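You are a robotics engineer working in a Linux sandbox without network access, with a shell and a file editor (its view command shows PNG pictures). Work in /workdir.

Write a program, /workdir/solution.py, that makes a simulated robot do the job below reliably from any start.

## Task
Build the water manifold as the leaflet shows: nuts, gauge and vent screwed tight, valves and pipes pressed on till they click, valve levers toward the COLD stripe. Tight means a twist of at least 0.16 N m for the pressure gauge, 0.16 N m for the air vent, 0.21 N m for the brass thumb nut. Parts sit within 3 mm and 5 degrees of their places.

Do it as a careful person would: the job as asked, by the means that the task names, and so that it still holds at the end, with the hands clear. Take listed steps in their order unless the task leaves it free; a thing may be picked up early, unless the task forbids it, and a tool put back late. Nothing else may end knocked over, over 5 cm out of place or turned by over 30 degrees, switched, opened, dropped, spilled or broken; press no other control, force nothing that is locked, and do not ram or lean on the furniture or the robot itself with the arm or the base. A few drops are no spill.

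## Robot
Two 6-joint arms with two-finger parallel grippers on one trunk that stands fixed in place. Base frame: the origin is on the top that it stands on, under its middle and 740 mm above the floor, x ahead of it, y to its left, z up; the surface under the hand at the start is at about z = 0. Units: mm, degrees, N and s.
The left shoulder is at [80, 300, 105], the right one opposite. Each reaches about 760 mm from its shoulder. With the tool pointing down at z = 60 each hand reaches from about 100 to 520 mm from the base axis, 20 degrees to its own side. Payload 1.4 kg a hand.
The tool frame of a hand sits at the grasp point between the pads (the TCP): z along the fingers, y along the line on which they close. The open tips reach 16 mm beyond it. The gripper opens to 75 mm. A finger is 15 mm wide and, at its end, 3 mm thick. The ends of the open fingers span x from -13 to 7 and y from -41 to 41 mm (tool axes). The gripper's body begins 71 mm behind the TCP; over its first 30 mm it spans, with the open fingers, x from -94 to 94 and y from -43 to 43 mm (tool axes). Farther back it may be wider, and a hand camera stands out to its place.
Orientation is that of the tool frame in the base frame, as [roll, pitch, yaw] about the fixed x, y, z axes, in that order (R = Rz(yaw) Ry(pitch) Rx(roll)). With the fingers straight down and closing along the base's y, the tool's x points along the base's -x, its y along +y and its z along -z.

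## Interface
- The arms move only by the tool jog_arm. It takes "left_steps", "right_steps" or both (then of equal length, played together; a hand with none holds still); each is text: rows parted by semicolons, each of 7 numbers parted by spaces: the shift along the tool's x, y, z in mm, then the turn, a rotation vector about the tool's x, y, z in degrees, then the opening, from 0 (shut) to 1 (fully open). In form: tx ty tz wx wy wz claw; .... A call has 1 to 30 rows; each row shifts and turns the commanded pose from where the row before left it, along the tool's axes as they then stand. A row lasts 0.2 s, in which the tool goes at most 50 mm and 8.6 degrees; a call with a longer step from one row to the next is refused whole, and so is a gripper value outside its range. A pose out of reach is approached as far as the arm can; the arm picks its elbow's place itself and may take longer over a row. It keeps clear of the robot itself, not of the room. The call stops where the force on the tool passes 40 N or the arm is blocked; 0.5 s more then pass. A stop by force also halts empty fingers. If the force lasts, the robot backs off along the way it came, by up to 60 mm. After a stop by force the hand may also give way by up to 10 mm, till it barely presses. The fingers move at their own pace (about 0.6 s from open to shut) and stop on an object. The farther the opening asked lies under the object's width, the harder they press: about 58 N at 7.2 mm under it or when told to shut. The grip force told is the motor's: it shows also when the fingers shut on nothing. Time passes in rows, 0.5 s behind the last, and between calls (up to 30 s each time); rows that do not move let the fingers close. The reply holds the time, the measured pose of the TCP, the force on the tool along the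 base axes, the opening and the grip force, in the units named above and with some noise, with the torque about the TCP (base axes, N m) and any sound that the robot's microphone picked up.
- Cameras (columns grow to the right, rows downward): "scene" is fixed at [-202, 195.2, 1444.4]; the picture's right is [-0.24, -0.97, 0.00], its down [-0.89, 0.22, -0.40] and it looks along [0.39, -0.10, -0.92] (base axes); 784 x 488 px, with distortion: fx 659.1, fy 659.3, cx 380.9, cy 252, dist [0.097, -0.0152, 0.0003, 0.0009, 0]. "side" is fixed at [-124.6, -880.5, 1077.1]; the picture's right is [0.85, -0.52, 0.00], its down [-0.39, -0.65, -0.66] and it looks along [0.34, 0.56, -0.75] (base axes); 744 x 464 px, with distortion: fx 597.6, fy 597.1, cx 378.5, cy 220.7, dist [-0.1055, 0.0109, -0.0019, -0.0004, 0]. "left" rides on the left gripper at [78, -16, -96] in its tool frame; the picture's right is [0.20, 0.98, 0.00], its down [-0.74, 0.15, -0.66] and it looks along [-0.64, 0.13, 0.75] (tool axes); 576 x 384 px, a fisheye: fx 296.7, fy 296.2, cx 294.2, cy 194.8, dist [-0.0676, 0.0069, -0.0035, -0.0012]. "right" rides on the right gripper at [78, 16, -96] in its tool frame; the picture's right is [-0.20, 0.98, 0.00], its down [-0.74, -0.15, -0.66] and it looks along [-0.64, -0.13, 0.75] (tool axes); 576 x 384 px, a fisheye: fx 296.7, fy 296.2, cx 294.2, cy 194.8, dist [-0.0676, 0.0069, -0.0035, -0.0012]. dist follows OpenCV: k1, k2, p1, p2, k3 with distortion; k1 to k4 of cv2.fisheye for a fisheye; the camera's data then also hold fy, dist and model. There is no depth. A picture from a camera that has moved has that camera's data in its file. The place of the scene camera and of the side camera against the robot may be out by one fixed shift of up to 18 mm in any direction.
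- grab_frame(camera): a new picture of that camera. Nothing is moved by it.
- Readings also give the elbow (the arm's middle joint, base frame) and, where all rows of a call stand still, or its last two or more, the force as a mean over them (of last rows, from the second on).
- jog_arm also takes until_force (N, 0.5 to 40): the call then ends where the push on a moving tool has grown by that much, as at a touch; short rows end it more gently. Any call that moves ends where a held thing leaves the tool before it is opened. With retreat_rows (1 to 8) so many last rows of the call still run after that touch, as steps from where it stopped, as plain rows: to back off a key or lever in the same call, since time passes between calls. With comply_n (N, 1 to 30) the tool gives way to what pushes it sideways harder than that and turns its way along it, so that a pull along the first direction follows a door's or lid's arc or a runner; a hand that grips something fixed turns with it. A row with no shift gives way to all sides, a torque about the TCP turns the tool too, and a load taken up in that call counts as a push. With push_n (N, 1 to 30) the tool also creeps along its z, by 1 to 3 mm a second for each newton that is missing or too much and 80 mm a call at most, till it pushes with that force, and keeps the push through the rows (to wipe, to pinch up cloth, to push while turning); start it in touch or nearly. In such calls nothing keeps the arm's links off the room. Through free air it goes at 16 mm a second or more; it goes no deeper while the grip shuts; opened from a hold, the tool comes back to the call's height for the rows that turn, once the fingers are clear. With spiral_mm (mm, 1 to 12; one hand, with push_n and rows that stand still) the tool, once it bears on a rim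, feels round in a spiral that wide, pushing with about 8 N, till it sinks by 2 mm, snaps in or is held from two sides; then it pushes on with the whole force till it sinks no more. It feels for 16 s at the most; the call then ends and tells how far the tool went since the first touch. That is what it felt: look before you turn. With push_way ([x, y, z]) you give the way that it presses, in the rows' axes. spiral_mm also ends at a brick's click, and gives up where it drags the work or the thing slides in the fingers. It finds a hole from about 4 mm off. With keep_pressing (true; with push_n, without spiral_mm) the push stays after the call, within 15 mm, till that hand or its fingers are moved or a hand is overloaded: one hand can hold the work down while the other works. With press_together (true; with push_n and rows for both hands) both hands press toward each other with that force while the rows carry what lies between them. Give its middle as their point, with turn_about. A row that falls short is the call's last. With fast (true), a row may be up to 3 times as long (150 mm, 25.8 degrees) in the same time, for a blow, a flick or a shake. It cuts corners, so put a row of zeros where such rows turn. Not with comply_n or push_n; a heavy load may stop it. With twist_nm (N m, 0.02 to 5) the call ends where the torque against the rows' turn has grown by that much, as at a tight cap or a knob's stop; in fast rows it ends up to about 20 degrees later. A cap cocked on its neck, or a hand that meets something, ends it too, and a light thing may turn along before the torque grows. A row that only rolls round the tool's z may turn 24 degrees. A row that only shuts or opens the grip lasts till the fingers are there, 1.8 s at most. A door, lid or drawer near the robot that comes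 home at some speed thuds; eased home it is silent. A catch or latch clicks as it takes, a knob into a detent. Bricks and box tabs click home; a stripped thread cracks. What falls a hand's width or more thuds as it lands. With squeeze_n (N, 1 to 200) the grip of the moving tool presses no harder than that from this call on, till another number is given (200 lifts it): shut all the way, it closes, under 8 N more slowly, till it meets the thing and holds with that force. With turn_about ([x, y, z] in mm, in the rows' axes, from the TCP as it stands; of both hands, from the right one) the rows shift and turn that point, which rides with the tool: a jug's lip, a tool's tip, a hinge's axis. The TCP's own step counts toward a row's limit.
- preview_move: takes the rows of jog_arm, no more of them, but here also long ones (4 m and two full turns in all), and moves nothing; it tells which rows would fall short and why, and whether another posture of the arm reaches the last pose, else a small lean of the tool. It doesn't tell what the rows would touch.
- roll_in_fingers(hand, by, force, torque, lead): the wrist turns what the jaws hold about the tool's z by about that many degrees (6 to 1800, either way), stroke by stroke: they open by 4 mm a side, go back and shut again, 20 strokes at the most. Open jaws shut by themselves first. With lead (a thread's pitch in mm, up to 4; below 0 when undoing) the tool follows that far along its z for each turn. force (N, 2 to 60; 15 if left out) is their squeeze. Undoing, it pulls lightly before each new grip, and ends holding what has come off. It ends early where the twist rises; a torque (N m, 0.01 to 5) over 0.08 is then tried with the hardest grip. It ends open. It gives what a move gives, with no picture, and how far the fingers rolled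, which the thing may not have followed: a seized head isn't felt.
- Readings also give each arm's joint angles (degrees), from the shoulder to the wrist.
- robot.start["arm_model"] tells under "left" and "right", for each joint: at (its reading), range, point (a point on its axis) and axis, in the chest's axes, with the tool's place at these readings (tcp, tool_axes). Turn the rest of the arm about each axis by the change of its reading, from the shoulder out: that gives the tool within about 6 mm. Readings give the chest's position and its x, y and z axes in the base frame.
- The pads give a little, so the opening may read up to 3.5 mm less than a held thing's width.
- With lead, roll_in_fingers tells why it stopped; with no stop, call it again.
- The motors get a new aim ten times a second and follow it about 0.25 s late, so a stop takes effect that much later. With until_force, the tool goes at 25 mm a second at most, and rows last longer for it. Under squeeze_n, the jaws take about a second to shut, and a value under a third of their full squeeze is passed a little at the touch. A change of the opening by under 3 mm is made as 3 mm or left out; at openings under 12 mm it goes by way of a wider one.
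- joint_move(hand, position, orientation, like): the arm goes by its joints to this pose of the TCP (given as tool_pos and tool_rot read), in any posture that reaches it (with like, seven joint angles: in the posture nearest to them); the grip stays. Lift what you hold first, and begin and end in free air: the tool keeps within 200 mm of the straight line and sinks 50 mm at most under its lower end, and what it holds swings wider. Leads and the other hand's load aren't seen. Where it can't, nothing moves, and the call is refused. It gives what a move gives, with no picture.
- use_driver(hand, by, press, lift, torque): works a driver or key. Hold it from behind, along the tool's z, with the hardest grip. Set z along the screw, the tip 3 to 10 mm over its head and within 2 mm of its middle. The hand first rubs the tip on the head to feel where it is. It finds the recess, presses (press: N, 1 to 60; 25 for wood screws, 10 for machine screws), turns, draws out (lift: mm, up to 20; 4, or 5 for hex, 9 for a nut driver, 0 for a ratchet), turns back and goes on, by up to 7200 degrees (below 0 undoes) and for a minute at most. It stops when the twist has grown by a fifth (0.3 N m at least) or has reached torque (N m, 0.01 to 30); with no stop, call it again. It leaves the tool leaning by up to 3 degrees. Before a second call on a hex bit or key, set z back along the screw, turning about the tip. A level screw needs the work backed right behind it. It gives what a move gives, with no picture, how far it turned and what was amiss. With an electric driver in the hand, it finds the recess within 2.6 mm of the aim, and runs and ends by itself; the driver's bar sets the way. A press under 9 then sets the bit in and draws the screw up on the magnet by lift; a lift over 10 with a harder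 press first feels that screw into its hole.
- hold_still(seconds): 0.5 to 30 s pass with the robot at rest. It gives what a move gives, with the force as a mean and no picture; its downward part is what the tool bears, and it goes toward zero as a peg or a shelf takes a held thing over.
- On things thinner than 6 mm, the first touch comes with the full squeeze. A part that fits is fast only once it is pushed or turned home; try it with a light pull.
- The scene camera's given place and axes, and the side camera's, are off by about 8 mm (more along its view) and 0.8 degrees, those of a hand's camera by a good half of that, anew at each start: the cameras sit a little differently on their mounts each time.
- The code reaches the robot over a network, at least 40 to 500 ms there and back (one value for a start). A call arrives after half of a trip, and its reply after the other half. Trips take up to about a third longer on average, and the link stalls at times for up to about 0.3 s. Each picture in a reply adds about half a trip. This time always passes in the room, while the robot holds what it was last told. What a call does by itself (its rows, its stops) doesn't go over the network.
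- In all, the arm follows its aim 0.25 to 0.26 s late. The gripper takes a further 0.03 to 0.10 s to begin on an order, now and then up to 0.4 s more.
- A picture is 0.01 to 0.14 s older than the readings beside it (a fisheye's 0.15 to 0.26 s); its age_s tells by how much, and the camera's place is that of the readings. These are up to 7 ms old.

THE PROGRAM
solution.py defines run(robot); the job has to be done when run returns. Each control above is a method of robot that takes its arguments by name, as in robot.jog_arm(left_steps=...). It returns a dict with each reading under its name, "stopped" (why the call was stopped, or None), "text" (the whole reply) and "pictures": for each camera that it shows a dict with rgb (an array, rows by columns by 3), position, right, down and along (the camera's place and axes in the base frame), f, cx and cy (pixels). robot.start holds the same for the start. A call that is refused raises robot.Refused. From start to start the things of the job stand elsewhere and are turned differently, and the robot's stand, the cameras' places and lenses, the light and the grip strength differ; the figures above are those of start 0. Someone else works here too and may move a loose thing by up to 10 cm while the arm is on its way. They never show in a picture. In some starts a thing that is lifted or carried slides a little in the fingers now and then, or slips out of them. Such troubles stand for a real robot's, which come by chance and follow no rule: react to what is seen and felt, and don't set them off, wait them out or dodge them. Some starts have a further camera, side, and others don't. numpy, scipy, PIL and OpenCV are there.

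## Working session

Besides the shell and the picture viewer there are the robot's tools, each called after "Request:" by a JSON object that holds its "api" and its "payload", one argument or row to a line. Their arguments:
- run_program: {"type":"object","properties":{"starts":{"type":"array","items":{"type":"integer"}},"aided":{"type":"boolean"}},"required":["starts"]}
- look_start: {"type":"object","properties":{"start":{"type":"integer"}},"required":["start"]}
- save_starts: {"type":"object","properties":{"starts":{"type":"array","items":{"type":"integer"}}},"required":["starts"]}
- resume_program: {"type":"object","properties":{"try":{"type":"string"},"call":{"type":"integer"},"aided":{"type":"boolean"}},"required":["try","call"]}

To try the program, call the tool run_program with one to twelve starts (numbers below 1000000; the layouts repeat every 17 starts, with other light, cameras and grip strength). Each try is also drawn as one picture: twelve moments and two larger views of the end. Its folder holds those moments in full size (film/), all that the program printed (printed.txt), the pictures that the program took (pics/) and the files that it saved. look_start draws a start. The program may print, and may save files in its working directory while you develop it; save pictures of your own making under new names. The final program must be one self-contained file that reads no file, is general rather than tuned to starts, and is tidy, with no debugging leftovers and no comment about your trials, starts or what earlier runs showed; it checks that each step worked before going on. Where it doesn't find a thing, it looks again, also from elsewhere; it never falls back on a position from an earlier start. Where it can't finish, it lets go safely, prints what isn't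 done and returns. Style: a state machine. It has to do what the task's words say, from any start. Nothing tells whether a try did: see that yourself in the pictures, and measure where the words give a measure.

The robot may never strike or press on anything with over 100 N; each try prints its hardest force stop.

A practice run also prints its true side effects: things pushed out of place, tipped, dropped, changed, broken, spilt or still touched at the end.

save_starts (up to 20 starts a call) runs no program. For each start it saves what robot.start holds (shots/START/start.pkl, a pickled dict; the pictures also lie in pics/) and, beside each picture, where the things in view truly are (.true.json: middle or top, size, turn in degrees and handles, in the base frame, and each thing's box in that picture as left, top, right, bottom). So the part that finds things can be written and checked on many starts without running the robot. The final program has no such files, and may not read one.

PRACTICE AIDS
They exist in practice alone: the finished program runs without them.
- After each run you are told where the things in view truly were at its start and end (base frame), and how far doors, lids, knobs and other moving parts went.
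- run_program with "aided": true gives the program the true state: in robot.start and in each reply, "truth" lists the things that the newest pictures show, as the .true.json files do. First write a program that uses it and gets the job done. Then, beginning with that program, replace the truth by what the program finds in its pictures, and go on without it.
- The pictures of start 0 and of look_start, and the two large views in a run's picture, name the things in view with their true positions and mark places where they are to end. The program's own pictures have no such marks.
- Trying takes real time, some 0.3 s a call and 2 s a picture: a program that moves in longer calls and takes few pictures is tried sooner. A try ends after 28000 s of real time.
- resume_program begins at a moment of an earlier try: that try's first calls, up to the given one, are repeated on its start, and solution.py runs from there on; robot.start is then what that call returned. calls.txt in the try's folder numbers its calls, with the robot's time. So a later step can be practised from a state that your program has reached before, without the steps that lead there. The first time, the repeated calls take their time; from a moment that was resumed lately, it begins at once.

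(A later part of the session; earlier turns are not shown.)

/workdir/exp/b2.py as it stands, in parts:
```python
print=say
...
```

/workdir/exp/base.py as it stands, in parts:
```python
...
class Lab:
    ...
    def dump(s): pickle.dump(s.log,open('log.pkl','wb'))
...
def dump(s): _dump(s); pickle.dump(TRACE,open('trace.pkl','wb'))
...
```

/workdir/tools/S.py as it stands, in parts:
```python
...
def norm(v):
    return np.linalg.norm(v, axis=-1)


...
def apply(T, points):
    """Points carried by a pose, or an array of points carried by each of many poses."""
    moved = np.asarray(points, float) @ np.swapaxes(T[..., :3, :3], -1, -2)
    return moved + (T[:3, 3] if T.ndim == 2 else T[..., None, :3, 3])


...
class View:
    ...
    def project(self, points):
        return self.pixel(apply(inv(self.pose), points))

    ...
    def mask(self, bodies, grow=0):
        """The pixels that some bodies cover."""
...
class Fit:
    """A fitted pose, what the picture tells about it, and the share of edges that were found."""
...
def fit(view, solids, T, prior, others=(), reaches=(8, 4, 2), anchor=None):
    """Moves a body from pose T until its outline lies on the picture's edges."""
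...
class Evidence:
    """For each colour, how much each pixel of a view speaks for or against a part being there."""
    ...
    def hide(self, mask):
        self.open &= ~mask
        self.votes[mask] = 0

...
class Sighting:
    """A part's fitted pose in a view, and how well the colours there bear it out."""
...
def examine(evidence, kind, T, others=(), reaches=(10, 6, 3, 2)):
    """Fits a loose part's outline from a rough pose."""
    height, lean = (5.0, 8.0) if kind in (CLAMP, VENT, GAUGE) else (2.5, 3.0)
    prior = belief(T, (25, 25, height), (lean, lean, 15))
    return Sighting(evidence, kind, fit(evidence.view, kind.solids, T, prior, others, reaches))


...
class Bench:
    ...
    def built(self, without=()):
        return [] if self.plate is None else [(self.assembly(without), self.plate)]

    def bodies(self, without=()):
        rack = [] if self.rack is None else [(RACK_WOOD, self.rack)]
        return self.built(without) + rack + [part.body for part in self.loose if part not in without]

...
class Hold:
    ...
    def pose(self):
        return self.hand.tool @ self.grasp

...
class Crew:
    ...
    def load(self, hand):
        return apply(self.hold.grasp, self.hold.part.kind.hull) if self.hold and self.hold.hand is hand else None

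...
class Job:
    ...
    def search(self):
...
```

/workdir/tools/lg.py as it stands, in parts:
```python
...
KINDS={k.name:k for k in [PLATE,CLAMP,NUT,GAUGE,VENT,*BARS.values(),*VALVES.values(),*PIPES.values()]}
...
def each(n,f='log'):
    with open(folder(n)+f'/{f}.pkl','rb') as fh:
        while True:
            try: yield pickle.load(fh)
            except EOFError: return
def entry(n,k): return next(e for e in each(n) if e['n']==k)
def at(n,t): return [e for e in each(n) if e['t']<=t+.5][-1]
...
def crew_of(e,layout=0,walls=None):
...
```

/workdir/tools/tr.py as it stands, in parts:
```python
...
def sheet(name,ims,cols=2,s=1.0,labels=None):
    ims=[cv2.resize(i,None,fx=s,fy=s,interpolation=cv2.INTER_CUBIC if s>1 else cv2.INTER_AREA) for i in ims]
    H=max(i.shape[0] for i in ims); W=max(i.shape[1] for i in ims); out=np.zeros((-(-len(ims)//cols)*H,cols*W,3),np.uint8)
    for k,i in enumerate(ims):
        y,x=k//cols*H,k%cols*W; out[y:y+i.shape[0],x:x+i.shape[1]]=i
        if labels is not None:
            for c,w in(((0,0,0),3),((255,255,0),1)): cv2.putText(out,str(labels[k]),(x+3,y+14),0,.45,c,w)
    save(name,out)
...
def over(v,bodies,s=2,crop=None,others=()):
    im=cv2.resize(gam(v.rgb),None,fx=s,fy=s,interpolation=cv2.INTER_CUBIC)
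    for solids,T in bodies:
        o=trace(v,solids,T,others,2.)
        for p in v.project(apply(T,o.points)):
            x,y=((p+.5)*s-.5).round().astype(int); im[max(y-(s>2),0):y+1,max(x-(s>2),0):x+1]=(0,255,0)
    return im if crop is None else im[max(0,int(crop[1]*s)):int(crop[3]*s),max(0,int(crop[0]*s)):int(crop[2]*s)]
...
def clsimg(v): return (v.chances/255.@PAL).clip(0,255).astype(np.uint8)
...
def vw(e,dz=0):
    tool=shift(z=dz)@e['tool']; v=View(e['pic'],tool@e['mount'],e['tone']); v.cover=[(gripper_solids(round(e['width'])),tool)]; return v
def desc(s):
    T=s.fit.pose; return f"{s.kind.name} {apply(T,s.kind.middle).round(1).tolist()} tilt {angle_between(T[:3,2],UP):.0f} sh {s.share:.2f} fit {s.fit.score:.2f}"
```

```bash
cd /workdir/tools && cat tr.py | head -40; cat ../exp/lab.py | head -70; sed -n 170,236p ../src/04_parts.py
```

```text
import pickle,glob,sys,numpy as np,cv2
from S import *
np.set_printoptions(precision=2,suppress=True,linewidth=190)
def load(n,f='trace'): return pickle.load(open(glob.glob(f'/workdir/runs/{n}')[0]+f'/{f}.pkl','rb'))
def extra(e): return [l for l in (e['text'] or '').split('\n') if l and not l.startswith(('left_','right_','chest','time_s')) and 'joints allow' not in l]
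def save(name,rgb): cv2.imwrite(f'/workdir/v/{name}.png',np.ascontiguousarray(rgb[...,::-1]))
def sheet(name,ims,cols=2,s=1.0,labels=None):
    ims=[cv2.resize(i,None,fx=s,fy=s,interpolation=cv2.INTER_CUBIC if s>1 else cv2.INTER_AREA) for i in ims]
    H=max(i.shape[0] for i in ims); W=max(i.shape[1] for i in ims); out=np.zeros((-(-len(ims)//cols)*H,cols*W,3),np.uint8)
    for k,i in enumerate(ims):
        y,x=k//cols*H,k%cols*W; out[y:y+i.shape[0],x:x+i.shape[1]]=i
        if labels is not None:
            for c,w in(((0,0,0),3),((255,255,0),1)): cv2.putText(out,str(labels[k]),(x+3,y+14),0,.45,c,w)
    save(name,out)
def gam(im): return (255*(im/255.)**.75).astype(np.uint8)
def over(v,bodies,s=2,crop=None,others=()):
    im=cv2.resize(gam(v.rgb),None,fx=s,fy=s,interpolation=cv2.INTER_CUBIC)
    for solids,T in bodies:
        o=trace(v,solids,T,others,2.)
        for p in v.project(apply(T,o.points)):
            x,y=((p+.5)*s-.5).round().astype(int); im[max(y-(s>2),0):y+1,max(x-(s>2),0):x+1]=(0,255,0)
    return im if crop is None else im[max(0,int(crop[1]*s)):int(crop[3]*s),max(0,int(crop[0]*s)):int(crop[2]*s)]
import json
def truth(n): return json.load(open(f'/workdir/shots/{n%17}/pics/000_scene.true.json'))['things']
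def start(n): return pickle.load(open(f'/workdir/shots/{n}/start.pkl','rb'))
PAL=np.array([[150,110,60],[190,190,190],[20,20,20],[255,0,0],[0,60,255],[255,220,0],[255,120,0]],np.float32)
def clsimg(v): return (v.chances/255.@PAL).clip(0,255).astype(np.uint8)
def ortho(v,im,z=0,step=1):
    P=map_places()[::step,::step]; uv=v.project(np.dstack([P,np.full(P.shape[:2],z)])); o=sample(im,uv); o[~v.inside(uv,0)]=0
    return o[::-1,::-1]
def vw(e,dz=0):
    tool=shift(z=dz)@e['tool']; v=View(e['pic'],tool@e['mount'],e['tone']); v.cover=[(gripper_solids(round(e['width'])),tool)]; return v
def desc(s):
    T=s.fit.pose; return f"{s.kind.name} {apply(T,s.kind.middle).round(1).tolist()} tilt {angle_between(T[:3,2],UP):.0f} sh {s.share:.2f} fit {s.fit.score:.2f}"


import pickle, os, re, traceback, resource
np.set_printoptions(precision=1,suppress=True,linewidth=200)
NOW=[0.0]; TRUTH=[None]; PICS=[0]; JOB=[None]
def say(*a):
    with open('say.txt','a') as f: f.write(f'[{NOW[0]:.0f}] '+' '.join(map(str,a))+'\n')
def put(name,e):
    with open(name+'.pkl','ab') as f: pickle.dump(e,f)
def remark(r): return [l for l in (r.get('text') or '').split('\n') if l and not l.startswith(('left_','right_','chest','time_s')) and 'joints allow' not in l]
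def startno():
    m=re.search(r'start(\d+)',os.getcwd()); return int(m.group(1)) if m else int(os.environ.get('START',0))
def after(cls,name):
    def deco(f):
        old=getattr(cls,name)
        def new(s,*a,**k):
            r=old(s,*a,**k); f(s,r,*a,**k); return r
        setattr(cls,name,new)
    return deco
def r1(x): return np.round(np.asarray(x,float),1).tolist()
def caller():
    return [f.name for f in traceback.extract_stack()[:-2] if f.name not in ('new','run','<module>','play','steer','wrapped','logged')][-5:]
@after(Hand,'note')
def _(s,_r,reply):
    NOW[0]=reply['time_s']; rm=remark(reply)
    put('trace',dict(hand=s.name,aim=s.aim,q=s.q,tool=s.tool,opening=s.opening,r={k[len(s.name)+1:]:v for k,v in reply.items() if k.startswith(s.name)},t=NOW[0],text=rm,stopped=reply['stopped'],by=caller()))
    if reply['stopped'] or any('heard' in l for l in rm): say('   !',caller()[-3:],' | '.join(rm)[:160])
LAST=[None]
def flush():
    if LAST[0] is not None: put('log',LAST[0]); LAST[0]=None
def picture(s):
    if not s.rested: s.play([s.aim])
    g=s.robot.grab_frame(camera=s.name); p=g['pictures'][s.name]; TRUTH[0]=g.get('truth') or TRUTH[0]; flush(); PICS[0]+=1; B=JOB[0].bench; h=JOB[0].crew.hold
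    LAST[0]=dict(n=PICS[0],tag=' '.join(caller()[-3:]),hand=s.name,pic=p,q=s.q,slack=s.slack,width=s.width,truth=TRUTH[0],tool=s.tool,mount=s.mount,tone=s.tone,t=NOW[0],bodies=[],
        chart=np.array([B.chart.seen,B.chart.wood,B.chart.ridges,B.chart.stood_on],np.float16),errors=JOB[0].calibration and JOB[0].calibration.state,plate=B.plate,rack=B.rack,loose=[(x.kind.name,x.pose,x.quality,x.hole) for x in B.loose],steps=[(x.placed,x.fast,x.turned) for x in B.steps],hold=h and (h.part.kind.name,h.grasp,h.score),step=JOB[0].step and B.steps.index(JOB[0].step))
    return p
Hand.picture=picture
KINDS=[PLATE,CLAMP,NUT,GAUGE,VENT,*BARS.values(),*VALVES.values(),*PIPES.values()]
_fit=fit; FITS=[]
def fit(view,solids,T,*a,**k):
    f=_fit(view,solids,T,*a,**k); name=next((k.name for k in KINDS if k.solids is solids),'assembly'); FITS.append((name,round(f.score,2),f.count)); del FITS[:-4]
    if LAST[0] and view.rgb is LAST[0]['pic']['rgb']: LAST[0]['bodies'].append((name,f.pose,f.score,f.count))
    return f
def logged(name):
    old=getattr(Job,name)
    def wrapped(s):
        c=time.process_time(); JOB[0]=s
        if name not in ('choose','search'): say(name.upper(),(f'{s.bench.steps.index(s.step)}:{s.step.kind.name}' if s.step else ''),(r1(s.part.centre),round(float(s.part.quality),2)) if s.part and name in ('pick','inspect') else '')
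        try: return old(s)
        except Exception as e:
            say('  ##',type(e).__name__,e,'' if isinstance(e,Setback) else traceback.format_exc()); raise
        finally:
            if time.process_time()-c>8 and not os.environ.get('START'): say('   cpu',round(time.process_time()-c))
    setattr(Job,name,wrapped)
for _s in State:
    if _s is not State.END: logged(_s.name.lower())
@after(Calibration,'update')
def _(s,r,hand,q,slack,view,found):
    if not r or found.score<.75: say('   calib',hand.name,r,round(found.score,2))
@after(Job,'chart_anew')
def _(s,r): say('   plate',r1(s.calibration.state[24:]),'errors',r1(s.calibration.state[:24])); stock(s.bench)
def stock(B): say('   stock',', '.join(f'{p.kind.name} {p.centre.round().astype(int).tolist()} {p.quality:.2f}' for p in B.loose if not p.hole),'| rack',B.rack is not None)
@after(Job,'search')
def _(s,r):
    say('SEARCH',s.crew.busy.name,'lacking',[k.name for k in KINDS[1:] if s.bench.lacking(k,SURE)>0],'->',r.name)
    if r is not State.CHOOSE or not any(s.bench.lacking(k,SURE)>0 for k in KINDS[1:]): stock(s.bench)
@after(Route,'pick')
def _(s,r,busy):
    if r: t=s.part.askew(r[1])@r[2]@s.kind.grips[r[3]]; say('   route',r[0].name,'grip',r[3],'skew'*int(r[1].any()) and r1(r[1]),'tilt',round(tilt_of(t)),'finish',round(min(s.finish[r[0]][r[3]],999)),'onward',round(min(s.onward[r[0]][r[3]],999)))
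@after(Route,'put')
    holds += grips((0, 0, 7), (0,), either_way(55, 60), 28, 10, 4) + end_to_end(14, 6)
    return Kind("nut", solids, [np.eye(4), lying(14, 7)], [(BRASS, (0, 0, 7))], holds, 24, True,
                stops=[(np.eye(4), np.eye(4))])


def gauge_kind():
    solids = [drum(21.5, (0, 14.6), BRASS), drum(39.2, (14.6, 34.6), BLACK), drum(36.3, (34.6, 34.8), GREY)]
    holds = grips((0, 0, 26), (0,), range(-60, 61, 5), 40, 8)
    holds += grips((0, 0, 24), (0,), either_way(75, 90), 40, 8, 2)
    holds += grips((0, 0, 21), (0,), either_way(120, 130, 140, 150), 40, 9, 2)
    holds += end_to_end(35, 6)
    rests = [np.eye(4), lying(20, 24), shift(z=35) @ turn("y", 180)]
    return Kind("gauge", solids, rests, [(GREY, (0, 0, 35)), (BRASS, (0, 0, 7)), (BLACK, (0, 0, 24))], holds, 24,
                leans=[on_table(solids, turn("y", 58))])


def vent_kind():
    solids = [drum(20.8, (0, 15.2), BRASS), drum(29.4, (15.2, 43.6), BRASS),
              drum((29.4, 26.8), (43.6, 44.8), BRASS), drum(10.2, (44.8, 54.4), RED)]
    holds = grips((0, 0, 36), (0,), range(-60, 61, 5), 30, 7)
    holds += grips((0, 0, 30), (0,), either_way(75, 90, 105, 120, 135), 30)
    holds += [hold for z in (21, 30, 39) for hold in grips((0, 0, z), (0,), either_way(75, 90, 105), 30, 11, 8)]
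    holds += end_to_end(54, 6)
    leans = [shift(z=19) @ turn("y", lean) @ shift(z=-28) for lean in (70, 105)]
    return Kind("vent", solids, [np.eye(4), lying(15, 28)], [(BRASS, (0, 0, 26))], holds, 24, leans=leans)


def valve_kind(colour):
    """A valve's lever lies toward its -y, where the camera is to see it. It comes lying with its x up."""
    solids = [drum(24.4, (0.7, 55.3), BRASS), drum(25.2, (2.4, 7.2), colour), drum(25.2, (48.8, 53.6), colour),
              drum(15, (0.6, 55.4), BLACK, traced=False), drum(9.7, (-19, -12), BRASS, shift(z=28) @ ALONG_Y, 12),
              Solid([(s * x, y, 28 + k * z) for s in (-1, 1) for k in (-1, 1) for y in (-24.2, -18.9)
                     for x, z in ((6, 13), (3.3, 15.7))], colour)]
    holds = [hold for spin, cost in ((90, 0), (70, 1), (110, 1))
             for hold in grips((0, 0, 44), (spin,), range(-30, 31, 10), 25, 4, cost)]
    holds += grips((0, -6.2, 36), (0, 180), range(-30, 31, 10), 37.5, cost=2)
    for roll in (-15, 15):
        for z, tilts in ((36, (*range(30, 61, 5), 75, 90)), (20, (105, 120, 135, 150))):
            holds += grips((0, 0, z), (0, 180), either_way(*tilts), 38.5, 8.5, 2, turn("z", roll) @ shift(y=-6.6))
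        for tilts, depth, cost in (((0, 15, 28, 36, 44), 12, 4), ((42, 47, 51), 17, 12), ((45, 48, 50), 20, 24)):
            holds += grips((0, 0, 28), (90, 270), either_way(*tilts), 56, depth, cost,
                           turn("z", roll) @ turn("y", 6 * roll))
    over = turned_about((0, 0, 28), (0, 180, 0))
    rests = [np.eye(4), lying(12.5, 28, 15) @ over]
    return Kind(f"{NAMES[colour]} valve", solids, rests, [(BRASS, (0, 0, 28))], holds, 1, True,
                stops=[(rest, rest) for rest in (*rests, over)])


@functools.cache
def rack_kind(holes):
    """The rack with pipes in these holes."""
    pipes = [drum(15.7, (38, 87), colour, shift(x, y)) for colour, x, y in holes]
    return Kind("rack", RACK_WOOD + pipes, [np.eye(4)], [(colour, (x, y, 65)) for colour, x, y in holes[:3]],
                yaw_step=5)


def pipe_kind(colour):
    holds = [hold for z in (48, 62) for hold in grips((0, 0, z), (0,), range(-60, 61, 10), 16, 4)]
    holds += grips((0, 0, 48), (0,), either_way(50, 60, 75, 90), 16, 9, 2)
    return Kind(f"{NAMES[colour]} pipe", [drum(15.7, (0.1, 79.9), colour)], [np.eye(4), lying(8, 40)],
                [(colour, (0, 0, 40))], holds, 24, True, 10, weight=0.1)


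NAMES = {RED: "red", BLUE: "blue"}
RACK_HOLES = tuple((colour, x, y) for colour, y in ((RED, 24), (BLUE, -24)) for x in (-55, 0, 55))
RACK_WOOD = [box((-82, 155), (-48, 76), (0, 8), WOOD, traced=False),
             box((-81, 81), (-45, 45), (8, 38), WOOD, traced=False),
```

```bash
cd /workdir/tools && cat > t50.py <<'E'
from lg import *
cases=[('015_start69',717,(191,-301,18)),('015_start69',722,(191,-301,18)),('015_start69',727,(191,-301,18)),('015_start74',558,(529,-200,18)),('015_start74',562,(529,-200,18)),('015_start74',575,(529,-200,18)),('015_start80',588,(491,-90,18)),('015_start80',591,(491,-90,18)),('015_start76',611,(544,-365,18)),('015_start82',722,(163,-585,28)),('015_start82',761,(301,-514,28)),('015_start78',721,(144,153,28))]
ims=[];lab=[]
for n,t,p in cases:
    e=at(n,t); v=vw(e); u=v.project(np.array(p,float)); crop=(u[0]-70,u[1]-60,u[0]+70,u[1]+60)
    C=crew_of(e,int(n[9:])); part=min(C.bench.loose,key=lambda x:norm(x.centre-p)); ev=Evidence(v); s=examine(ev,part.kind,part.pose,C.bench.bodies([part]))
    print(n,t,e['n'],desc(s),'vis %.2f'%s.visible,'dist',round(norm(v.eye-p)),'q',round(part.quality,2))
    a=over(v,[(part.kind.solids,s.pose)],2,crop); c=cv2.resize(clsimg(v),None,fx=2,fy=2,interpolation=0)[max(0,int(crop[1]*2)):int(crop[3]*2),max(0,int(crop[0]*2)):int(crop[2]*2)]
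    ims+=[a,c]; lab+=[f'{n[9:]} {t}','']
sheet('a',ims,6,0.9,lab)
E
python t50.py
```

```text
015_start69 717 66 gauge [189.2, -299.9, 19.3] tilt 1 sh 0.55 fit 0.43 vis 1.00 dist 177 q 0.53
015_start69 722 67 gauge [190.0, -300.3, 19.9] tilt 1 sh 0.64 fit 0.35 vis 1.00 dist 204 q 0.53
015_start69 727 68 gauge [189.5, -299.4, 19.1] tilt 1 sh 0.57 fit 0.38 vis 1.00 dist 206 q 0.53
015_start74 558 47 gauge [528.3, -201.3, 18.8] tilt 1 sh 0.68 fit 0.36 vis 1.00 dist 200 q 0.51
015_start74 562 48 gauge [528.2, -202.0, 19.1] tilt 3 sh 0.67 fit 0.43 vis 1.00 dist 195 q 0.51
015_start74 575 49 gauge [529.7, -202.2, 18.6] tilt 0 sh 0.66 fit 0.41 vis 1.00 dist 203 q 0.51
015_start80 588 62 gauge [491.5, -91.2, 17.5] tilt 1 sh 0.66 fit 0.43 vis 1.00 dist 195 q 0.67
015_start80 591 63 gauge [491.6, -91.1, 17.7] tilt 1 sh 0.62 fit 0.44 vis 1.00 dist 196 q 0.67
015_start76 611 57 gauge [545.1, -365.0, 19.0] tilt 5 sh 0.69 fit 0.42 vis 1.00 dist 200 q 0.64
015_start82 722 90 blue valve [164.8, -585.8, 30.8] tilt 0 sh 0.37 fit 0.57 vis 1.00 dist 190 q 0.45
015_start82 761 95 blue valve [303.0, -514.5, 30.4] tilt 1 sh 0.38 fit 0.60 vis 1.00 dist 191 q 0.45
015_start78 721 87 blue valve [147.0, 150.9, 28.5] tilt 179 sh 0.51 fit 0.72 vis 0.37 dist 138 q 0.45
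```

View /workdir/v/a.png

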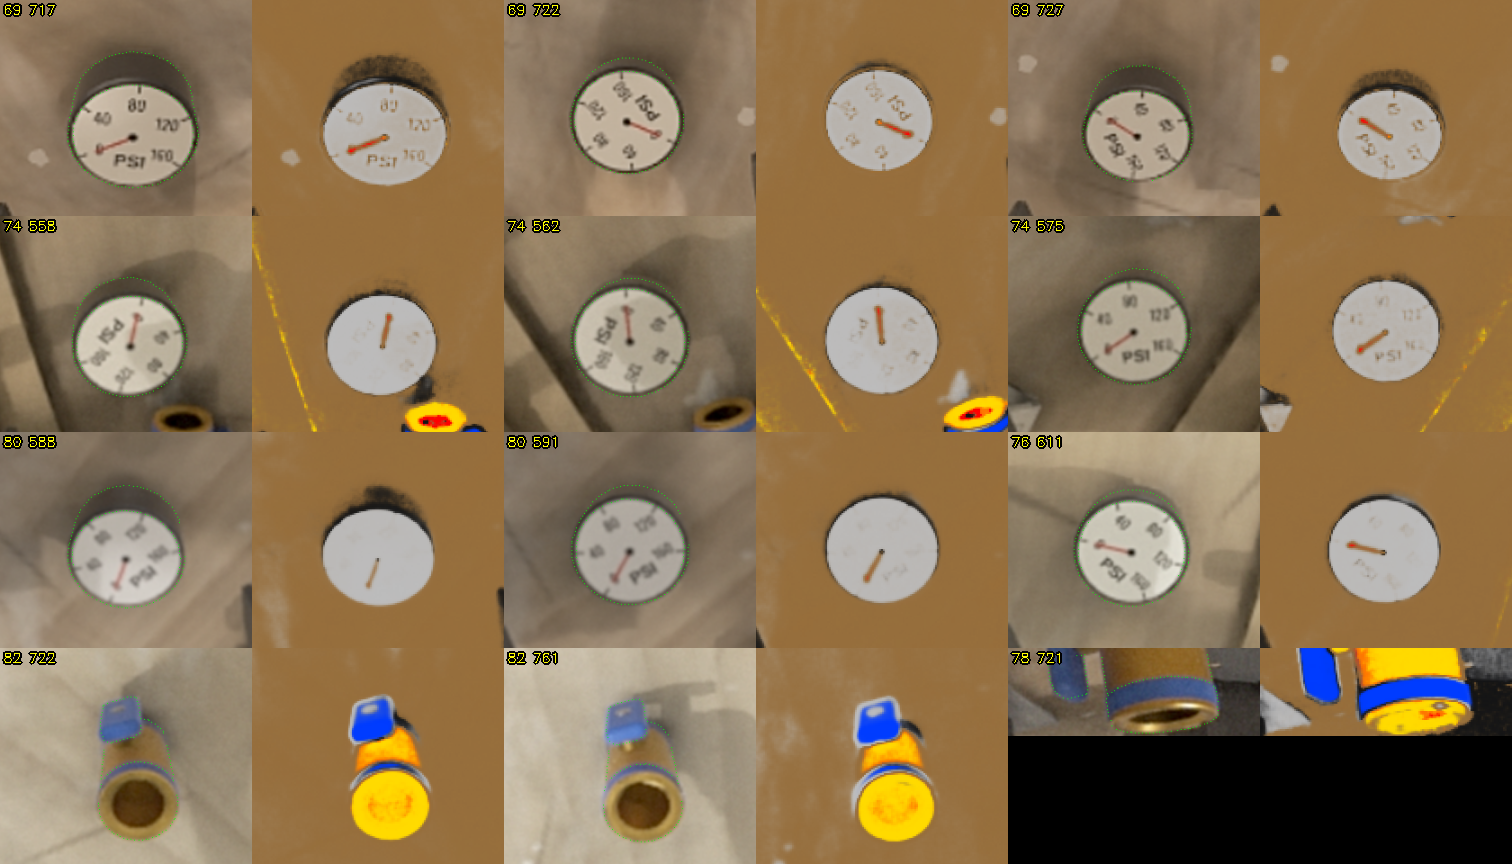

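```bash
cd /workdir && sed -n 95,344p src/03_vision.py
```

```text
                t = d / (1 + s * (k[0] + s * (k[1] + s * (k[2] + s * k[3]))))
            X = np.concatenate([m / d * np.sin(t), np.cos(t)], -1)
        else:
            X = np.concatenate([m, np.ones_like(m[..., :1])], -1)
            for _ in range(12):
                X[..., :2] += (uv - self.pixel(X)) / self.focal
        return unit(X) @ self.pose[:3, :3].T

    def on_level(self, uv, z):
        d = self.rays(uv)
        return self.eye + d * ((z - self.eye[2]) / np.minimum(d[..., 2], -0.02))[..., None]

    def inside(self, uv, pad=3):
        height, width = self.rgb.shape[:2]
        ok = ((uv > pad) & (uv < np.array([width, height]) - 1 - pad)).all(-1)
        return ok & (norm(uv - self.centre) < 281 - pad) if self.fisheye else ok

    def colours(self, uv):
        return np.concatenate([sample(layer, uv) for layer in self.layers], -1) / np.float32(255)

    def mask(self, bodies, grow=0):
        """The pixels that some bodies cover."""
        out = np.zeros(self.rgb.shape[:2], np.uint8)
        for solids, T in bodies:
            seen = inv(self.pose) @ T
            for solid in solids:
                for piece in solid.pieces:
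                    X = apply(seen, piece)
                    X = X[X[:, 2] > 0.1 * norm(X)]
                    if len(X) > 2:
                        corners = cv2.convexHull(self.pixel(X).round().astype(np.int32))
                        cv2.fillConvexPoly(out, corners, 1)
        return cv2.dilate(out, np.ones((2 * grow + 1,) * 2, np.uint8)) > 0

    def edges(self, uv, outline, reach):
        """How far along its normal each outline point's edge lies, and how clear that edge is."""
        normal, rows = outline.normal, np.arange(len(uv))
        stride, width = max(1.0, reach / 10), 3
        half = int(np.ceil(reach / stride))
        along = (np.arange(-half - width, half + width) + 0.5) * stride
        chance = self.colours(uv[:, None] + normal[:, None] * along[:, None])
        inner = chance[rows, :, outline.inner]
        outer = np.where(outline.outer[:, None] < 0, 1 - inner,
                         0.7 * chance[rows, :, outline.outer] + 0.3 * (1 - inner))
        total = np.pad(np.cumsum(inner - outer, 1), ((0, 0), (1, 0)))
        step = (2 * total[:, width:-width] - total[:, :-2 * width] - total[:, 2 * width:]) / (2 * width)
        offsets = np.arange(-half, half + 1) * stride
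        best = np.argmax(step * np.exp(-0.5 * (offsets / reach) ** 2), 1)
        offset, clarity = offsets[best], np.clip(step[rows, best], 0, 1)
        if stride > 1:
            return offset, clarity
        along = offset[:, None] + np.arange(-3.5, 3.6, 0.5)
        shade = sample(self.rgb, uv[:, None] + normal[:, None] * along[..., None]).astype(float)
        change = shade[:, -5:].mean(1) - shade[:, :5].mean(1)
        profile = (shade * unit(change)[:, None]).sum(2)
        slope = profile[:, 3:] - profile[:, :-3]
        j = 2 + np.argmax(slope[:, 2:-2], 1)
        before, peak, after = slope[rows, j - 1], slope[rows, j], slope[rows, j + 1]
        fine = np.clip(0.5 * (before - after) / np.minimum(before - 2 * peak + after, -1e-6), -1, 1)
        contrast = norm(change) ** 2
        return offset + (j + fine) * 0.5 - 2.75, clarity * contrast / (contrast + 225)


class Solid:
    """A convex piece of one colour. Only traced pieces give edges to look for."""

    def __init__(self, points, colour, traced=True):
        hull = ConvexHull(points)
        P = self.points = hull.points
        self.colour, self.traced = colour, traced
        _, first, face = np.unique(np.round(hull.equations, 4) + 0.0, axis=0,
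                                   return_index=True, return_inverse=True)
        self.planes, self.triangles = hull.equations[first], P[hull.simplices]
        self.normals = hull.equations[:, :3]
        edges = np.array([(*np.delete(hull.simplices[i], k), face[i], face[j])
                          for i, near in enumerate(hull.neighbors) for k, j in enumerate(near)
                          if face[i] < face[j]])
        self.ends, self.faces = edges[:, :2], edges[:, 2:]
        self.middle = (P.min(0) + P.max(0)) / 2
        self.radius = norm(P - self.middle).max()
        self.pieces = self.cut(40.0)

    def placed(self, T):
        return Solid(apply(T, self.points), self.colour, self.traced)

    def cut(self, length):
        """The corners of slices no longer than the given length."""
        axis = np.ptp(self.points, axis=0).argmax()
        low, high = self.points[:, axis].min(), self.points[:, axis].max()
        count = int(np.ceil((high - low) / length))
        if count == 1:
            return [self.points]
        a, b = self.points[self.ends[:, 0]], self.points[self.ends[:, 1]]
        span = (b - a)[:, axis] + 1e-9
        pieces = []
        for start, end in itertools.pairwise(np.linspace(low, high, count + 1)):
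            t = np.clip((np.array([[start], [end]]) - a[:, axis]) / span, 0, 1)
            P = (a + (b - a) * t[..., None]).reshape(-1, 3)
            P = P[(P[:, axis] > start - 1e-3) & (P[:, axis] < end + 1e-3)]
            pieces.append(np.unique(P.round(2), axis=0))
        return pieces


def box(x, y, z, colour, traced=True):
    return Solid(grid(x, y, z), colour, traced)


def drum(width, z, colour, at=np.eye(4), sides=20, phase=0.0, traced=True):
    """A cylinder along z, or a cone if two widths are given."""
    widths = np.broadcast_to(width, 2) * (1.008 if sides > 8 else 1.0)
    points = np.vstack([ring(w / 2, level, sides, phase=phase) for w, level in zip(widths, z)])
    return Solid(apply(at, points), colour, traced)


class Skin:
    """Points spread evenly over the outside of some solids, with their normals and colours."""

    WAYS = unit([way for way in grid(*[range(-2, 3)] * 3) if np.abs(way).max() == 2])

    def __init__(self, solids, spacing):
        chance, found = np.random.default_rng(0), []
        for solid in solids:
            a, b, c = np.moveaxis(solid.triangles, 1, 0)
            areas = np.cumsum(norm(np.cross(b - a, c - a))) / 2 / spacing ** 2
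            weight = 2.0 if solid.colour in (GREY, WOOD) and areas[-1] > 300 else 1.0
            k = np.searchsorted(areas, np.arange(0.5, areas[-1], weight ** 3))
            shares = chance.dirichlet(np.ones(3), len(k))
            P, N = (solid.triangles[k] * shares[..., None]).sum(1), solid.normals[k]
            outside = np.all([((P + out * N) @ s.planes[:, :3].T + s.planes[:, 3]).max(1) > 0
                              for s in solids for out in (0.05, 0.6)], 0)
            if solid.colour != WOOD:
                found.append(np.c_[P, N, np.full((len(k), 2), (solid.colour, weight ** 3 * spacing ** 2))][outside])
        found = np.vstack(found)
        self.points, self.normals, self.areas = found[:, :3], found[:, 3:6], found[:, 7]
        self.colours, self.solids = found[:, 6].astype(int), solids

    @functools.cache
    def exposed(self, way):
        """Which points the solids themselves do not hide from one of the ways."""
        eye = 2000 * self.WAYS[way]
        hidden = cast([(self.solids, np.eye(4))], eye, unit(self.points - eye))[0] < norm(self.points - eye) - 1
        return ~hidden | (self.normals @ self.WAYS[way] < 0.05)


def cast(bodies, eye, rays):
    """Depth, colour and body number of what each ray hits first."""
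    depth, colour, owner = np.full(len(rays), 1e9), np.full(len(rays), -1), np.full(len(rays), -1)
    for number, (solids, T) in enumerate(bodies):
        origin, d = (eye - T[:3, 3]) @ T[:3, :3], rays @ T[:3, :3]
        middles = np.array([s.middle for s in solids]) - origin
        spare = norm(middles) ** 2 - np.array([s.radius for s in solids]) ** 2
        near = (middles @ d.T > np.sqrt(np.maximum(spare, 0))[:, None]) | (spare < 0)[:, None]
        for k in np.flatnonzero(near.any(1)):
            planes, i = solids[k].planes, np.flatnonzero(near[k])
            slope = planes[:, :3] @ d[i].T
            t = -(planes[:, :3] @ origin + planes[:, 3])[:, None] / np.where(
                np.abs(slope) < 1e-12, 1e-12, slope)
            leaving = slope > -1e-12
            enter, leave = np.where(leaving, -1e9, t).max(0), np.where(leaving, t, 1e9).min(0)
            hit = (enter < leave) & (enter > 0) & (enter < depth[i])
            depth[i[hit]], colour[i[hit]], owner[i[hit]] = enter[hit], solids[k].colour, number
    return depth, colour, owner


@dataclass
class Outline:
    """Points of a body where two colours meet in a view, with their normals in the picture."""
    points: np.ndarray
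    normal: np.ndarray
    inner: np.ndarray
    outer: np.ndarray


def trace(view, solids, T, others, spacing):
    seen = inv(view.pose) @ T
    eye = inv(seen)[:3, 3]
    ends, owner = [], []
    for k, solid in enumerate(solids):
        if solid.traced:
            front = (solid.planes[:, :3] @ eye + solid.planes[:, 3] > 0)[solid.faces]
            ends.append(solid.points[solid.ends[front[:, 0] != front[:, 1]]])
            owner += [k] * len(ends[-1])
    a, b = np.moveaxis(np.vstack(ends), 1, 0)
    counts = np.radians(angle_between(a - eye, b - eye)) * view.focal[0] / spacing
    starts = np.r_[0, np.cumsum(counts)]
    marks = np.arange(0.5, starts[-1])
    edge = np.searchsorted(starts, marks) - 1
    P = a[edge] + (b - a)[edge] * ((marks - starts[edge]) / counts[edge])[:, None]
    X = apply(seen, P)
    uv = view.pixel(X)
    ok = view.inside(uv) & (X[:, 2] > 5)
    P, uv, depth, along, owner = P[ok], uv[ok], norm(X[ok]), (b - a)[edge[ok]], np.array(owner, int)[edge[ok]]
    out = unit(np.cross(P - eye, along))
    out *= np.sign(((P - np.array([s.middle for s in solids])[owner]) * out).sum(1))[:, None]
    normal = unit((view.pixel(apply(seen, P + along * 1e-3)) - uv)[:, ::-1] * [1, -1])
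    normal *= np.sign(((view.pixel(apply(seen, P + out * 0.1)) - uv) * normal).sum(1))[:, None]
    pixel_size = (depth / view.focal[0])[:, None]
    rays = unit(np.vstack([P + out * pixel_size * k - eye for k in (-0.15, -1.6, 0.9, 2.2)]))
    hits = cast([(solids, T), *view.cover, *others], view.eye, rays @ T[:3, :3].T)
    far, colour, body = (h.reshape(4, -1) for h in hits)
    inner = np.array([s.colour for s in solids])[owner]
    ok = ((body[0] == 0) & (far[0] > depth - 4) & (colour[0] == inner) & (colour[1] == inner)
          & (colour[2] != inner) & (colour[3] == colour[2]))
    return Outline(P[ok], normal[ok], inner[ok], colour[2][ok])


def outline_slopes(view, T, outline):
    """Pixel places of an outline, and how its points move along their normals with the pose."""
    seen = inv(view.pose) @ T
    X = apply(seen, outline.points)
    uv = view.pixel(X)
    G = np.stack([((view.pixel(X + 0.01 * seen[:3, k]) - uv) * outline.normal).sum(1) * 100
                  for k in range(3)], 1)
    return uv, np.c_[G, np.radians(np.cross(outline.points, G))]


@dataclass
class Fit:
    """A fitted pose, what the picture tells about it, and the share of edges that were found."""
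    pose: np.ndarray
    information: np.ndarray
    score: float = 0.0
    count: int = 0


def belief(T, place, angle, axes=np.eye(4)):
    """The information matrix of spreads that are given along the axes of another pose."""
    R = np.kron(np.eye(2), axes[:3, :3].T @ T[:3, :3])
    spreads = np.r_[np.broadcast_to(place, 3), np.broadcast_to(angle, 3)]
    return R.T @ np.diag(spreads ** -2.0) @ R


def fit(view, solids, T, prior, others=(), reaches=(8, 4, 2), anchor=None):
    """Moves a body from pose T until its outline lies on the picture's edges."""
    anchor = T if anchor is None else anchor
    for reach in reaches:
        outline = trace(view, solids, T, others, 4.5 if reach > 5 else 3.0)
        if len(outline.points) < 8:
            return Fit(T, np.zeros((6, 6)))
        for _ in range(2):
            uv, J = outline_slopes(view, T, outline)
            offset, clarity = view.edges(uv, outline, reach)
            clarity, x, away = clarity * (clarity > 0.15), np.zeros(6), untwist(inv(anchor) @ T)
            for scale in reach * np.array([0.6, 0.4, 0.25, 0.25]):
                weight = clarity / ((1 + ((offset - J @ x) / scale) ** 2) * max(1.0, scale)) ** 2
                information = (J.T * weight) @ J
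                x = np.linalg.solve(information + prior, J.T @ (weight * offset) - prior @ away)
            T = T @ twist(x)
    found = np.minimum(2 * clarity, 1) * np.exp(-0.5 * ((offset - J @ x) / 0.9) ** 2)
    return Fit(T, information, float(found.mean()), len(found))
```

```bash
cd /workdir && sed -n 1,72p src/03_vision.py; sed -n 100,168p src/04_parts.py
```

```text
# ------------------------------------------------------------------------------------ vision

WOOD, GREY, BLACK, RED, BLUE, BRASS, COPPER = range(7)


def sigmoid(x):
    return 1 / (1 + np.exp(np.clip(-x, -30, 30)))


def wood_tone(pictures):
    """The table's tint and brightness, against which all colours are judged."""
    small = [cv2.GaussianBlur(rgb, (0, 0), 1.5)[::4, ::4].reshape(-1, 3) for rgb in pictures]
    r, g, b = np.log(np.vstack(small).astype(np.float32) + 4).T
    warmth = 0.5 * (r - g) - 0.86 * (b - g)
    wood = (g > 3.9) & (warmth > 0.17) & (warmth < 0.55) & (r - g < 0.35)
    return np.median(np.c_[r - g, b - g, g][wood if wood.any() else slice(None)], 0)


def classify(rgb, tone):
    """For each pixel, how likely each of the seven colours is."""
    r, g, b = np.moveaxis(np.log(cv2.GaussianBlur(rgb.astype(np.float32), (0, 0), 0.6) + 4), -1, 0)
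    u, v, light = r - g - tone[0], b - g - tone[1], g - tone[2]
    cool, hue = -0.5 * u + 0.86 * v, np.degrees(np.arctan2(-v, u))
    warm = sigmoid((np.maximum(np.maximum(u, -v), 0.75 * (u - v)) - 0.25) / 0.04)
    red, brass = sigmoid((26 - hue) / 4), sigmoid((hue - 63) / 3)
    blue = (1 - warm) * sigmoid((cool - 0.52) / 0.06)
    dark = sigmoid((-0.5 - light) / 0.1)
    rest = 1 - warm - blue
    neutral = rest * sigmoid((cool - 0.1 + 0.05 * dark) / 0.025)
    return np.stack([rest - neutral, neutral * (1 - dark), neutral * dark, warm * red, blue,
                     warm * brass, warm * (1 - red) * (1 - brass)], -1)


def sample(image, uv):
    """Bilinear values of an image at a two-dimensional array of pixel places."""
    uv = uv.astype(np.float32)
    return cv2.remap(image, uv[..., 0], uv[..., 1], cv2.INTER_LINEAR,
                     borderMode=cv2.BORDER_REPLICATE)


def given_pose(picture):
    u, _, v = np.linalg.svd(np.array([picture[k] for k in ("right", "down", "along")]).T)
    T = shift(*picture["position"])
    T[:3, :3] = u @ v
    return T


class View:
    """A picture with its lens, its pose and the bodies that hide things in it."""

    def __init__(self, picture, pose, tone):
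        self.rgb, self.pose, self.tone, self.cover = picture["rgb"], pose, tone, []
        self.focal = np.array([picture["f"], picture.get("fy", picture["f"])])
        self.centre = np.array([picture["cx"], picture["cy"]])
        self.fisheye = picture.get("model") == "fisheye"
        self.dist = np.array(picture.get("dist", [0] * 5), float)
        self.set_colours(classify(self.rgb, tone))

    def set_colours(self, chances):
        self.chances = (255 * chances + 0.5).clip(0, 255).astype(np.uint8)
        self.layers = [np.ascontiguousarray(c) for c in np.split(self.chances, [4], -1)]

    @property
    def eye(self):
        return self.pose[:3, 3]

    def pixel(self, X):
        """Pixel places of points in the camera's frame."""
        x, y, z, k = X[..., 0], X[..., 1], X[..., 2], self.dist
        if self.fisheye:


def lying(height, middle, roll=0.0):
    """The rest of a part whose z axis lies level, along the table's x."""
    return shift(z=height) @ turn("x", roll) @ ALONG_X @ shift(z=-middle)


def on_table(solids, T):
    """The pose raised or lowered until the solids just touch the table."""
    return shift(z=-min(apply(T, solid.points)[:, 2].min() for solid in solids)) @ T


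def plate_kind():
    """The plate's x runs toward the inlets and its y toward the HOT stripe."""
    solids = [box((-169.5, 169.5), (-77.8, 77.8), (5, 6), GREY),
              box((-95, 95), (59.1, 75), (6, 6.3), RED),
              box((-95, 95), (-75, -59.1), (6, 6.3), BLUE)]
    for x in (-SADDLE_X, SADDLE_X):
        def prism(section):
            return Solid([(x + dx, y, z) for dx in (-10.9, 10.9) for y, z in section], BLACK)

        block = (23.6, SADDLE_FLOOR), (23.6, 36), (19.6, 40)
        post = (51.4, SADDLE_FLOOR), (51.4, 36), (55.5, 40), (61.8, 40), (61.8, SADDLE_FLOOR)
        solids += [box((x - 10.9, x + 10.9), (-61.8, 61.8), (6, SADDLE_FLOOR), BLACK),
                   prism([(s * y, z) for s in (-1, 1) for y, z in block]),
                   drum(8, (40, STUD_TOP), GREY, shift(x))]
        for s in (-1, 1):
            solids.append(prism([(s * y, z) for y, z in post]))
            solids += [box((x + k * 12, x + k * 15.8), (s * 56.3, s * 61.8), (30, 49.7), BLACK)
                       for k in (-1, 1)]
    marks = [(colour, (x, y, 6)) for colour, y in ((RED, 67), (BLUE, -67)) for x in (-50, -25, 0, 25, 50)]
    return Kind("plate", solids, [np.eye(4)], marks, yaw_step=4)


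def bar_kind(colour):
    axis = shift(z=15.2) @ ALONG_X
    solids = [box((-145.3, 145.3), (-12.4, 12.4), (2.6, 27.3), WOOD, traced=False),
              box((-145.3, 145.3), (-12.4, 12.4), (27.3, 27.8), GREY),
              drum(24.3, (-153.9, -145.3), BRASS, axis, 6), drum(24.3, (145.3, 151.2), BRASS, axis, 6),
              drum(18.2, (151.2, 172.3), COPPER, axis), drum(11.6, (34.6, 43), BRASS, shift(NIPPLE_X))]
    solids += [box((s * 104.1, s * 115.8), (-14.9, 14.9), (0, 30.3), colour) for s in (-1, 1)]
    solids += [drum(22.6, (27.8, 34.6), BRASS, shift(x), 6, 30) for x in (*STUB_XS, NIPPLE_X)]
    for x in STUB_XS:
        solids += [drum(15.7, (34.6, 52.6), COPPER, shift(x)), drum((15.7, 13), (52.6, 54), COPPER, shift(x)),
                   drum(8.4, (54, 54.2), BLACK, shift(x))]
    holds = [hold for x, cost in ((4, 0), (-22, 3), (30, 3), (-50, 10), (56, 10))
             for hold in grips((x, 0, 14), (0, 180), range(-30, 31, 10), 25, cost=cost)]
    holds += [hold for s in (-1, 1) for hold in grips((0, 3 * s, 15.2), (0, 180), (-20, 0, 20), 25, 12, 6,
                                                     turn("x", -90 * s))]
    rests = [on_table(solids, turn("x", roll)) for roll in (0, -90, 90)]
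    stops = [(on_table(solids, turn("x", roll)), rests[0]) for roll in (0, -32, 32)]
    return Kind(f"{NAMES[colour]} bar", solids, rests, [(colour, (x, 0, 25)) for x in (-110, 110)],
                holds, yaw_step=3, stops=stops, weight=5.3)


def clamp_kind():
    solids = [box((-10.95, 10.95), (-60.8, 60.8), (0, 11.7), BLACK)]
    places = ((0, 0), (-14, 4), (14, 4), (-30, 16), (30, 16))
    holds = [hold for y, cost in places for hold in grips((0, y, 2.5), (90,), range(-40, 41, 10), 22, None, cost)]
    holds += [hold for y, cost in places
              for hold in grips((-1, y, 5.85), (90, 270), (-30, -15, 0, 15, 30), 12, 16, cost, turn("y", -90))]
    rests = [np.eye(4), shift(z=11) @ ALONG_X @ shift(z=-6)]
    leans = [on_table(solids, turn("x", lean)) for lean in (-30, -14, 14, 30)]
    stops = [(rests[0], rests[0]), (on_table(solids, turn("y", 47)), shift(-4))]
    return Kind("clamp", solids, rests, [(BLACK, (0, 0, 6))], holds, 2, True, 6, leans, stops)


def nut_kind():
    solids = [drum(27.2, (0.1, 13.9), BRASS), drum(7.5, (-0.1, 14.1), BLACK, traced=False)]
```

```bash
cd /workdir/tools && cat > t51.py <<'E'
# share / fit of known loose parts in close looks, against the truth
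from lg import *
NAME={'clamp':'clamp bar','nut':'brass thumb nut','gauge':'pressure gauge','vent':'air vent','red valve':'red shutoff valve','blue valve':'blue shutoff valve'}
if not os.path.exists('/tmp/cases.pkl'):
    with open('/tmp/cases.pkl','wb') as f:
      for d in sorted(glob.glob('/workdir/runs/01[45]_start*')):
        n=os.path.basename(d)
        if not os.path.exists(d+'/log.pkl'): continue
        for e in each(n):
            if not e['truth'] or e['plate'] is None or not re.search('pick|inspect',e['tag']): continue
            eye=(e['tool']@e['mount'])[:3,3]
            ks=[k for k,(name,T,q,h) in enumerate(e['loose']) if name in NAME and norm(apply(T,KINDS[name].middle)-eye)<260]
            if ks: e['chart']=None; e['bodies']=[]; pickle.dump((n,e,ks),f)
def cases():
    with open('/tmp/cases.pkl','rb') as f:
        while True:
            try: yield pickle.load(f)
            except EOFError: return
out=[]
for n,e,ks in cases():
    C=crew_of(e,int(n[9:])); v=vw(e); ev=Evidence(v); ev.hide(v.mask(C.bench.built(),3))
    for k in ks:
        p=C.bench.loose[k]
        if Sighting(ev,p.kind,Fit(p.pose,None)).visible<.7: continue
        s=examine(ev,p.kind,p.pose,C.bench.bodies([p]))
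        tr=[np.array(t.get('middle',t.get('top')),float) for t in e['truth'] if t['name']==NAME[p.kind.name]]
        d=min([norm((t-s.centre)[:2]) for t in tr],default=99)
        out.append((p.kind.name.split()[-1]+('^' if abs(p.pose[2,2])>.9 else '_'),n,round(e['t']),k,s.share,s.fit.score,d,norm(s.centre-v.eye)))
pickle.dump(out,open('/tmp/out51.pkl','wb'))
for name in sorted({o[0] for o in out}):
    g=np.array([o[4:] for o in out if o[0]==name and o[6]<9]); b=np.array([o[4:] for o in out if o[0]==name and o[6]>=9]).reshape(-1,4)
    if len(g): print(name,len(g),'share',np.percentile(g[:,0],[0,5,25,50]),'fit',np.percentile(g[:,1],[0,5,25,50]),'sure %.2f clear %.2f'%(((g[:,0]>.42)&(g[:,1]>.6)).mean(),((g[:,0]>.38)&(g[:,1]>.45)).mean()),'err %.1f'%np.median(g[:,2]),'| off',len(b),'of them clear',((b[:,0]>.38)&(b[:,1]>.45)).sum())
E
sed -i 's/^from lg import \*/from lg import *\nimport re/' t51.py; time python t51.py; ls -la /tmp/cases.pkl
```

```text
-rw-r--r-- 1 agent agent 159734541 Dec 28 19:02 /tmp/cases.pkl
real	0m20.363s
user	0m19.812s
sys	0m0.687s
```

```bash
cd /workdir/tools && python - <<'E'
from lg import *
e=entry('015_start69',66); print(e['truth'][:2] if isinstance(e['truth'],list) else e['truth'])
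import pickle; o=pickle.load(open('/tmp/out51.pkl','rb')); print(len(o),o[:2])
E
```

```text
[{'name': 'manifold backplate', 'centre': [301.0, 95.0, 34.0], 'size': [340.0, 156.0, 67.0], 'yaw': -89.0, 'tilt': 0, 'foot_top_z': [0.0, 67.0]}, {'name': 'red banded manifold bar', 'centre': [338.0, 87.0, 41.0], 'size': [326.0, 30.0, 54.0], 'yaw': -89.0, 'tilt': 0, 'foot_top_z': [14.0, 68.0]}]
331 [('clamp^', '015_start69', 260, 11, 0.7630066196772699, 0.8996647571705332, np.float64(nan), np.float64(241.64834912370762)), ('clamp^', '015_start69', 302, 18, 0.6493135768091975, 0.41422349909325396, np.float64(nan), np.float64(228.55075534360765))]
```

```bash
cd /workdir/tools && sed -i "s/t.get('middle',t.get('top'))/t['centre']/" t51.py && python t51.py
```

```text
clamp^ 19 share [0.65 0.75 0.85 0.91] fit [0.41 0.49 0.63 0.75] sure 0.79 clear 0.95 err 2.2 | off 4 of them clear 0
clamp_ 11 share [0.63 0.64 0.83 0.87] fit [0.11 0.25 0.47 0.66] sure 0.55 clear 0.73 err 3.7 | off 3 of them clear 1
gauge^ 36 share [0.55 0.56 0.61 0.64] fit [0.35 0.36 0.41 0.43] sure 0.08 clear 0.36 err 1.8 | off 1 of them clear 0
nut^ 20 share [0.85 0.86 0.88 0.89] fit [0.62 0.7  0.81 0.85] sure 1.00 clear 1.00 err 2.2 | off 11 of them clear 1
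nut_ 7 share [-0.41 -0.4  -0.3   0.83] fit [0.   0.   0.14 0.28] sure 0.29 clear 0.29 err 5.9 | off 0 of them clear 0
valve^ 36 share [0.24 0.27 0.42 0.55] fit [0.4  0.43 0.6  0.66] sure 0.67 clear 0.83 err 1.7 | off 0 of them clear 0
valve_ 125 share [0.08 0.52 0.78 0.84] fit [0.25 0.58 0.69 0.73] sure 0.93 clear 0.99 err 2.3 | off 5 of them clear 4
vent^ 4 share [0.82 0.82 0.82 0.84] fit [0.69 0.7  0.73 0.75] sure 1.00 clear 1.00 err 2.0 | off 0 of them clear 0
vent_ 27 share [0.61 0.75 0.9  0.93] fit [0.48 0.66 0.75 0.8 ] sure 0.96 clear 1.00 err 1.7 | off 1 of them clear 0
```

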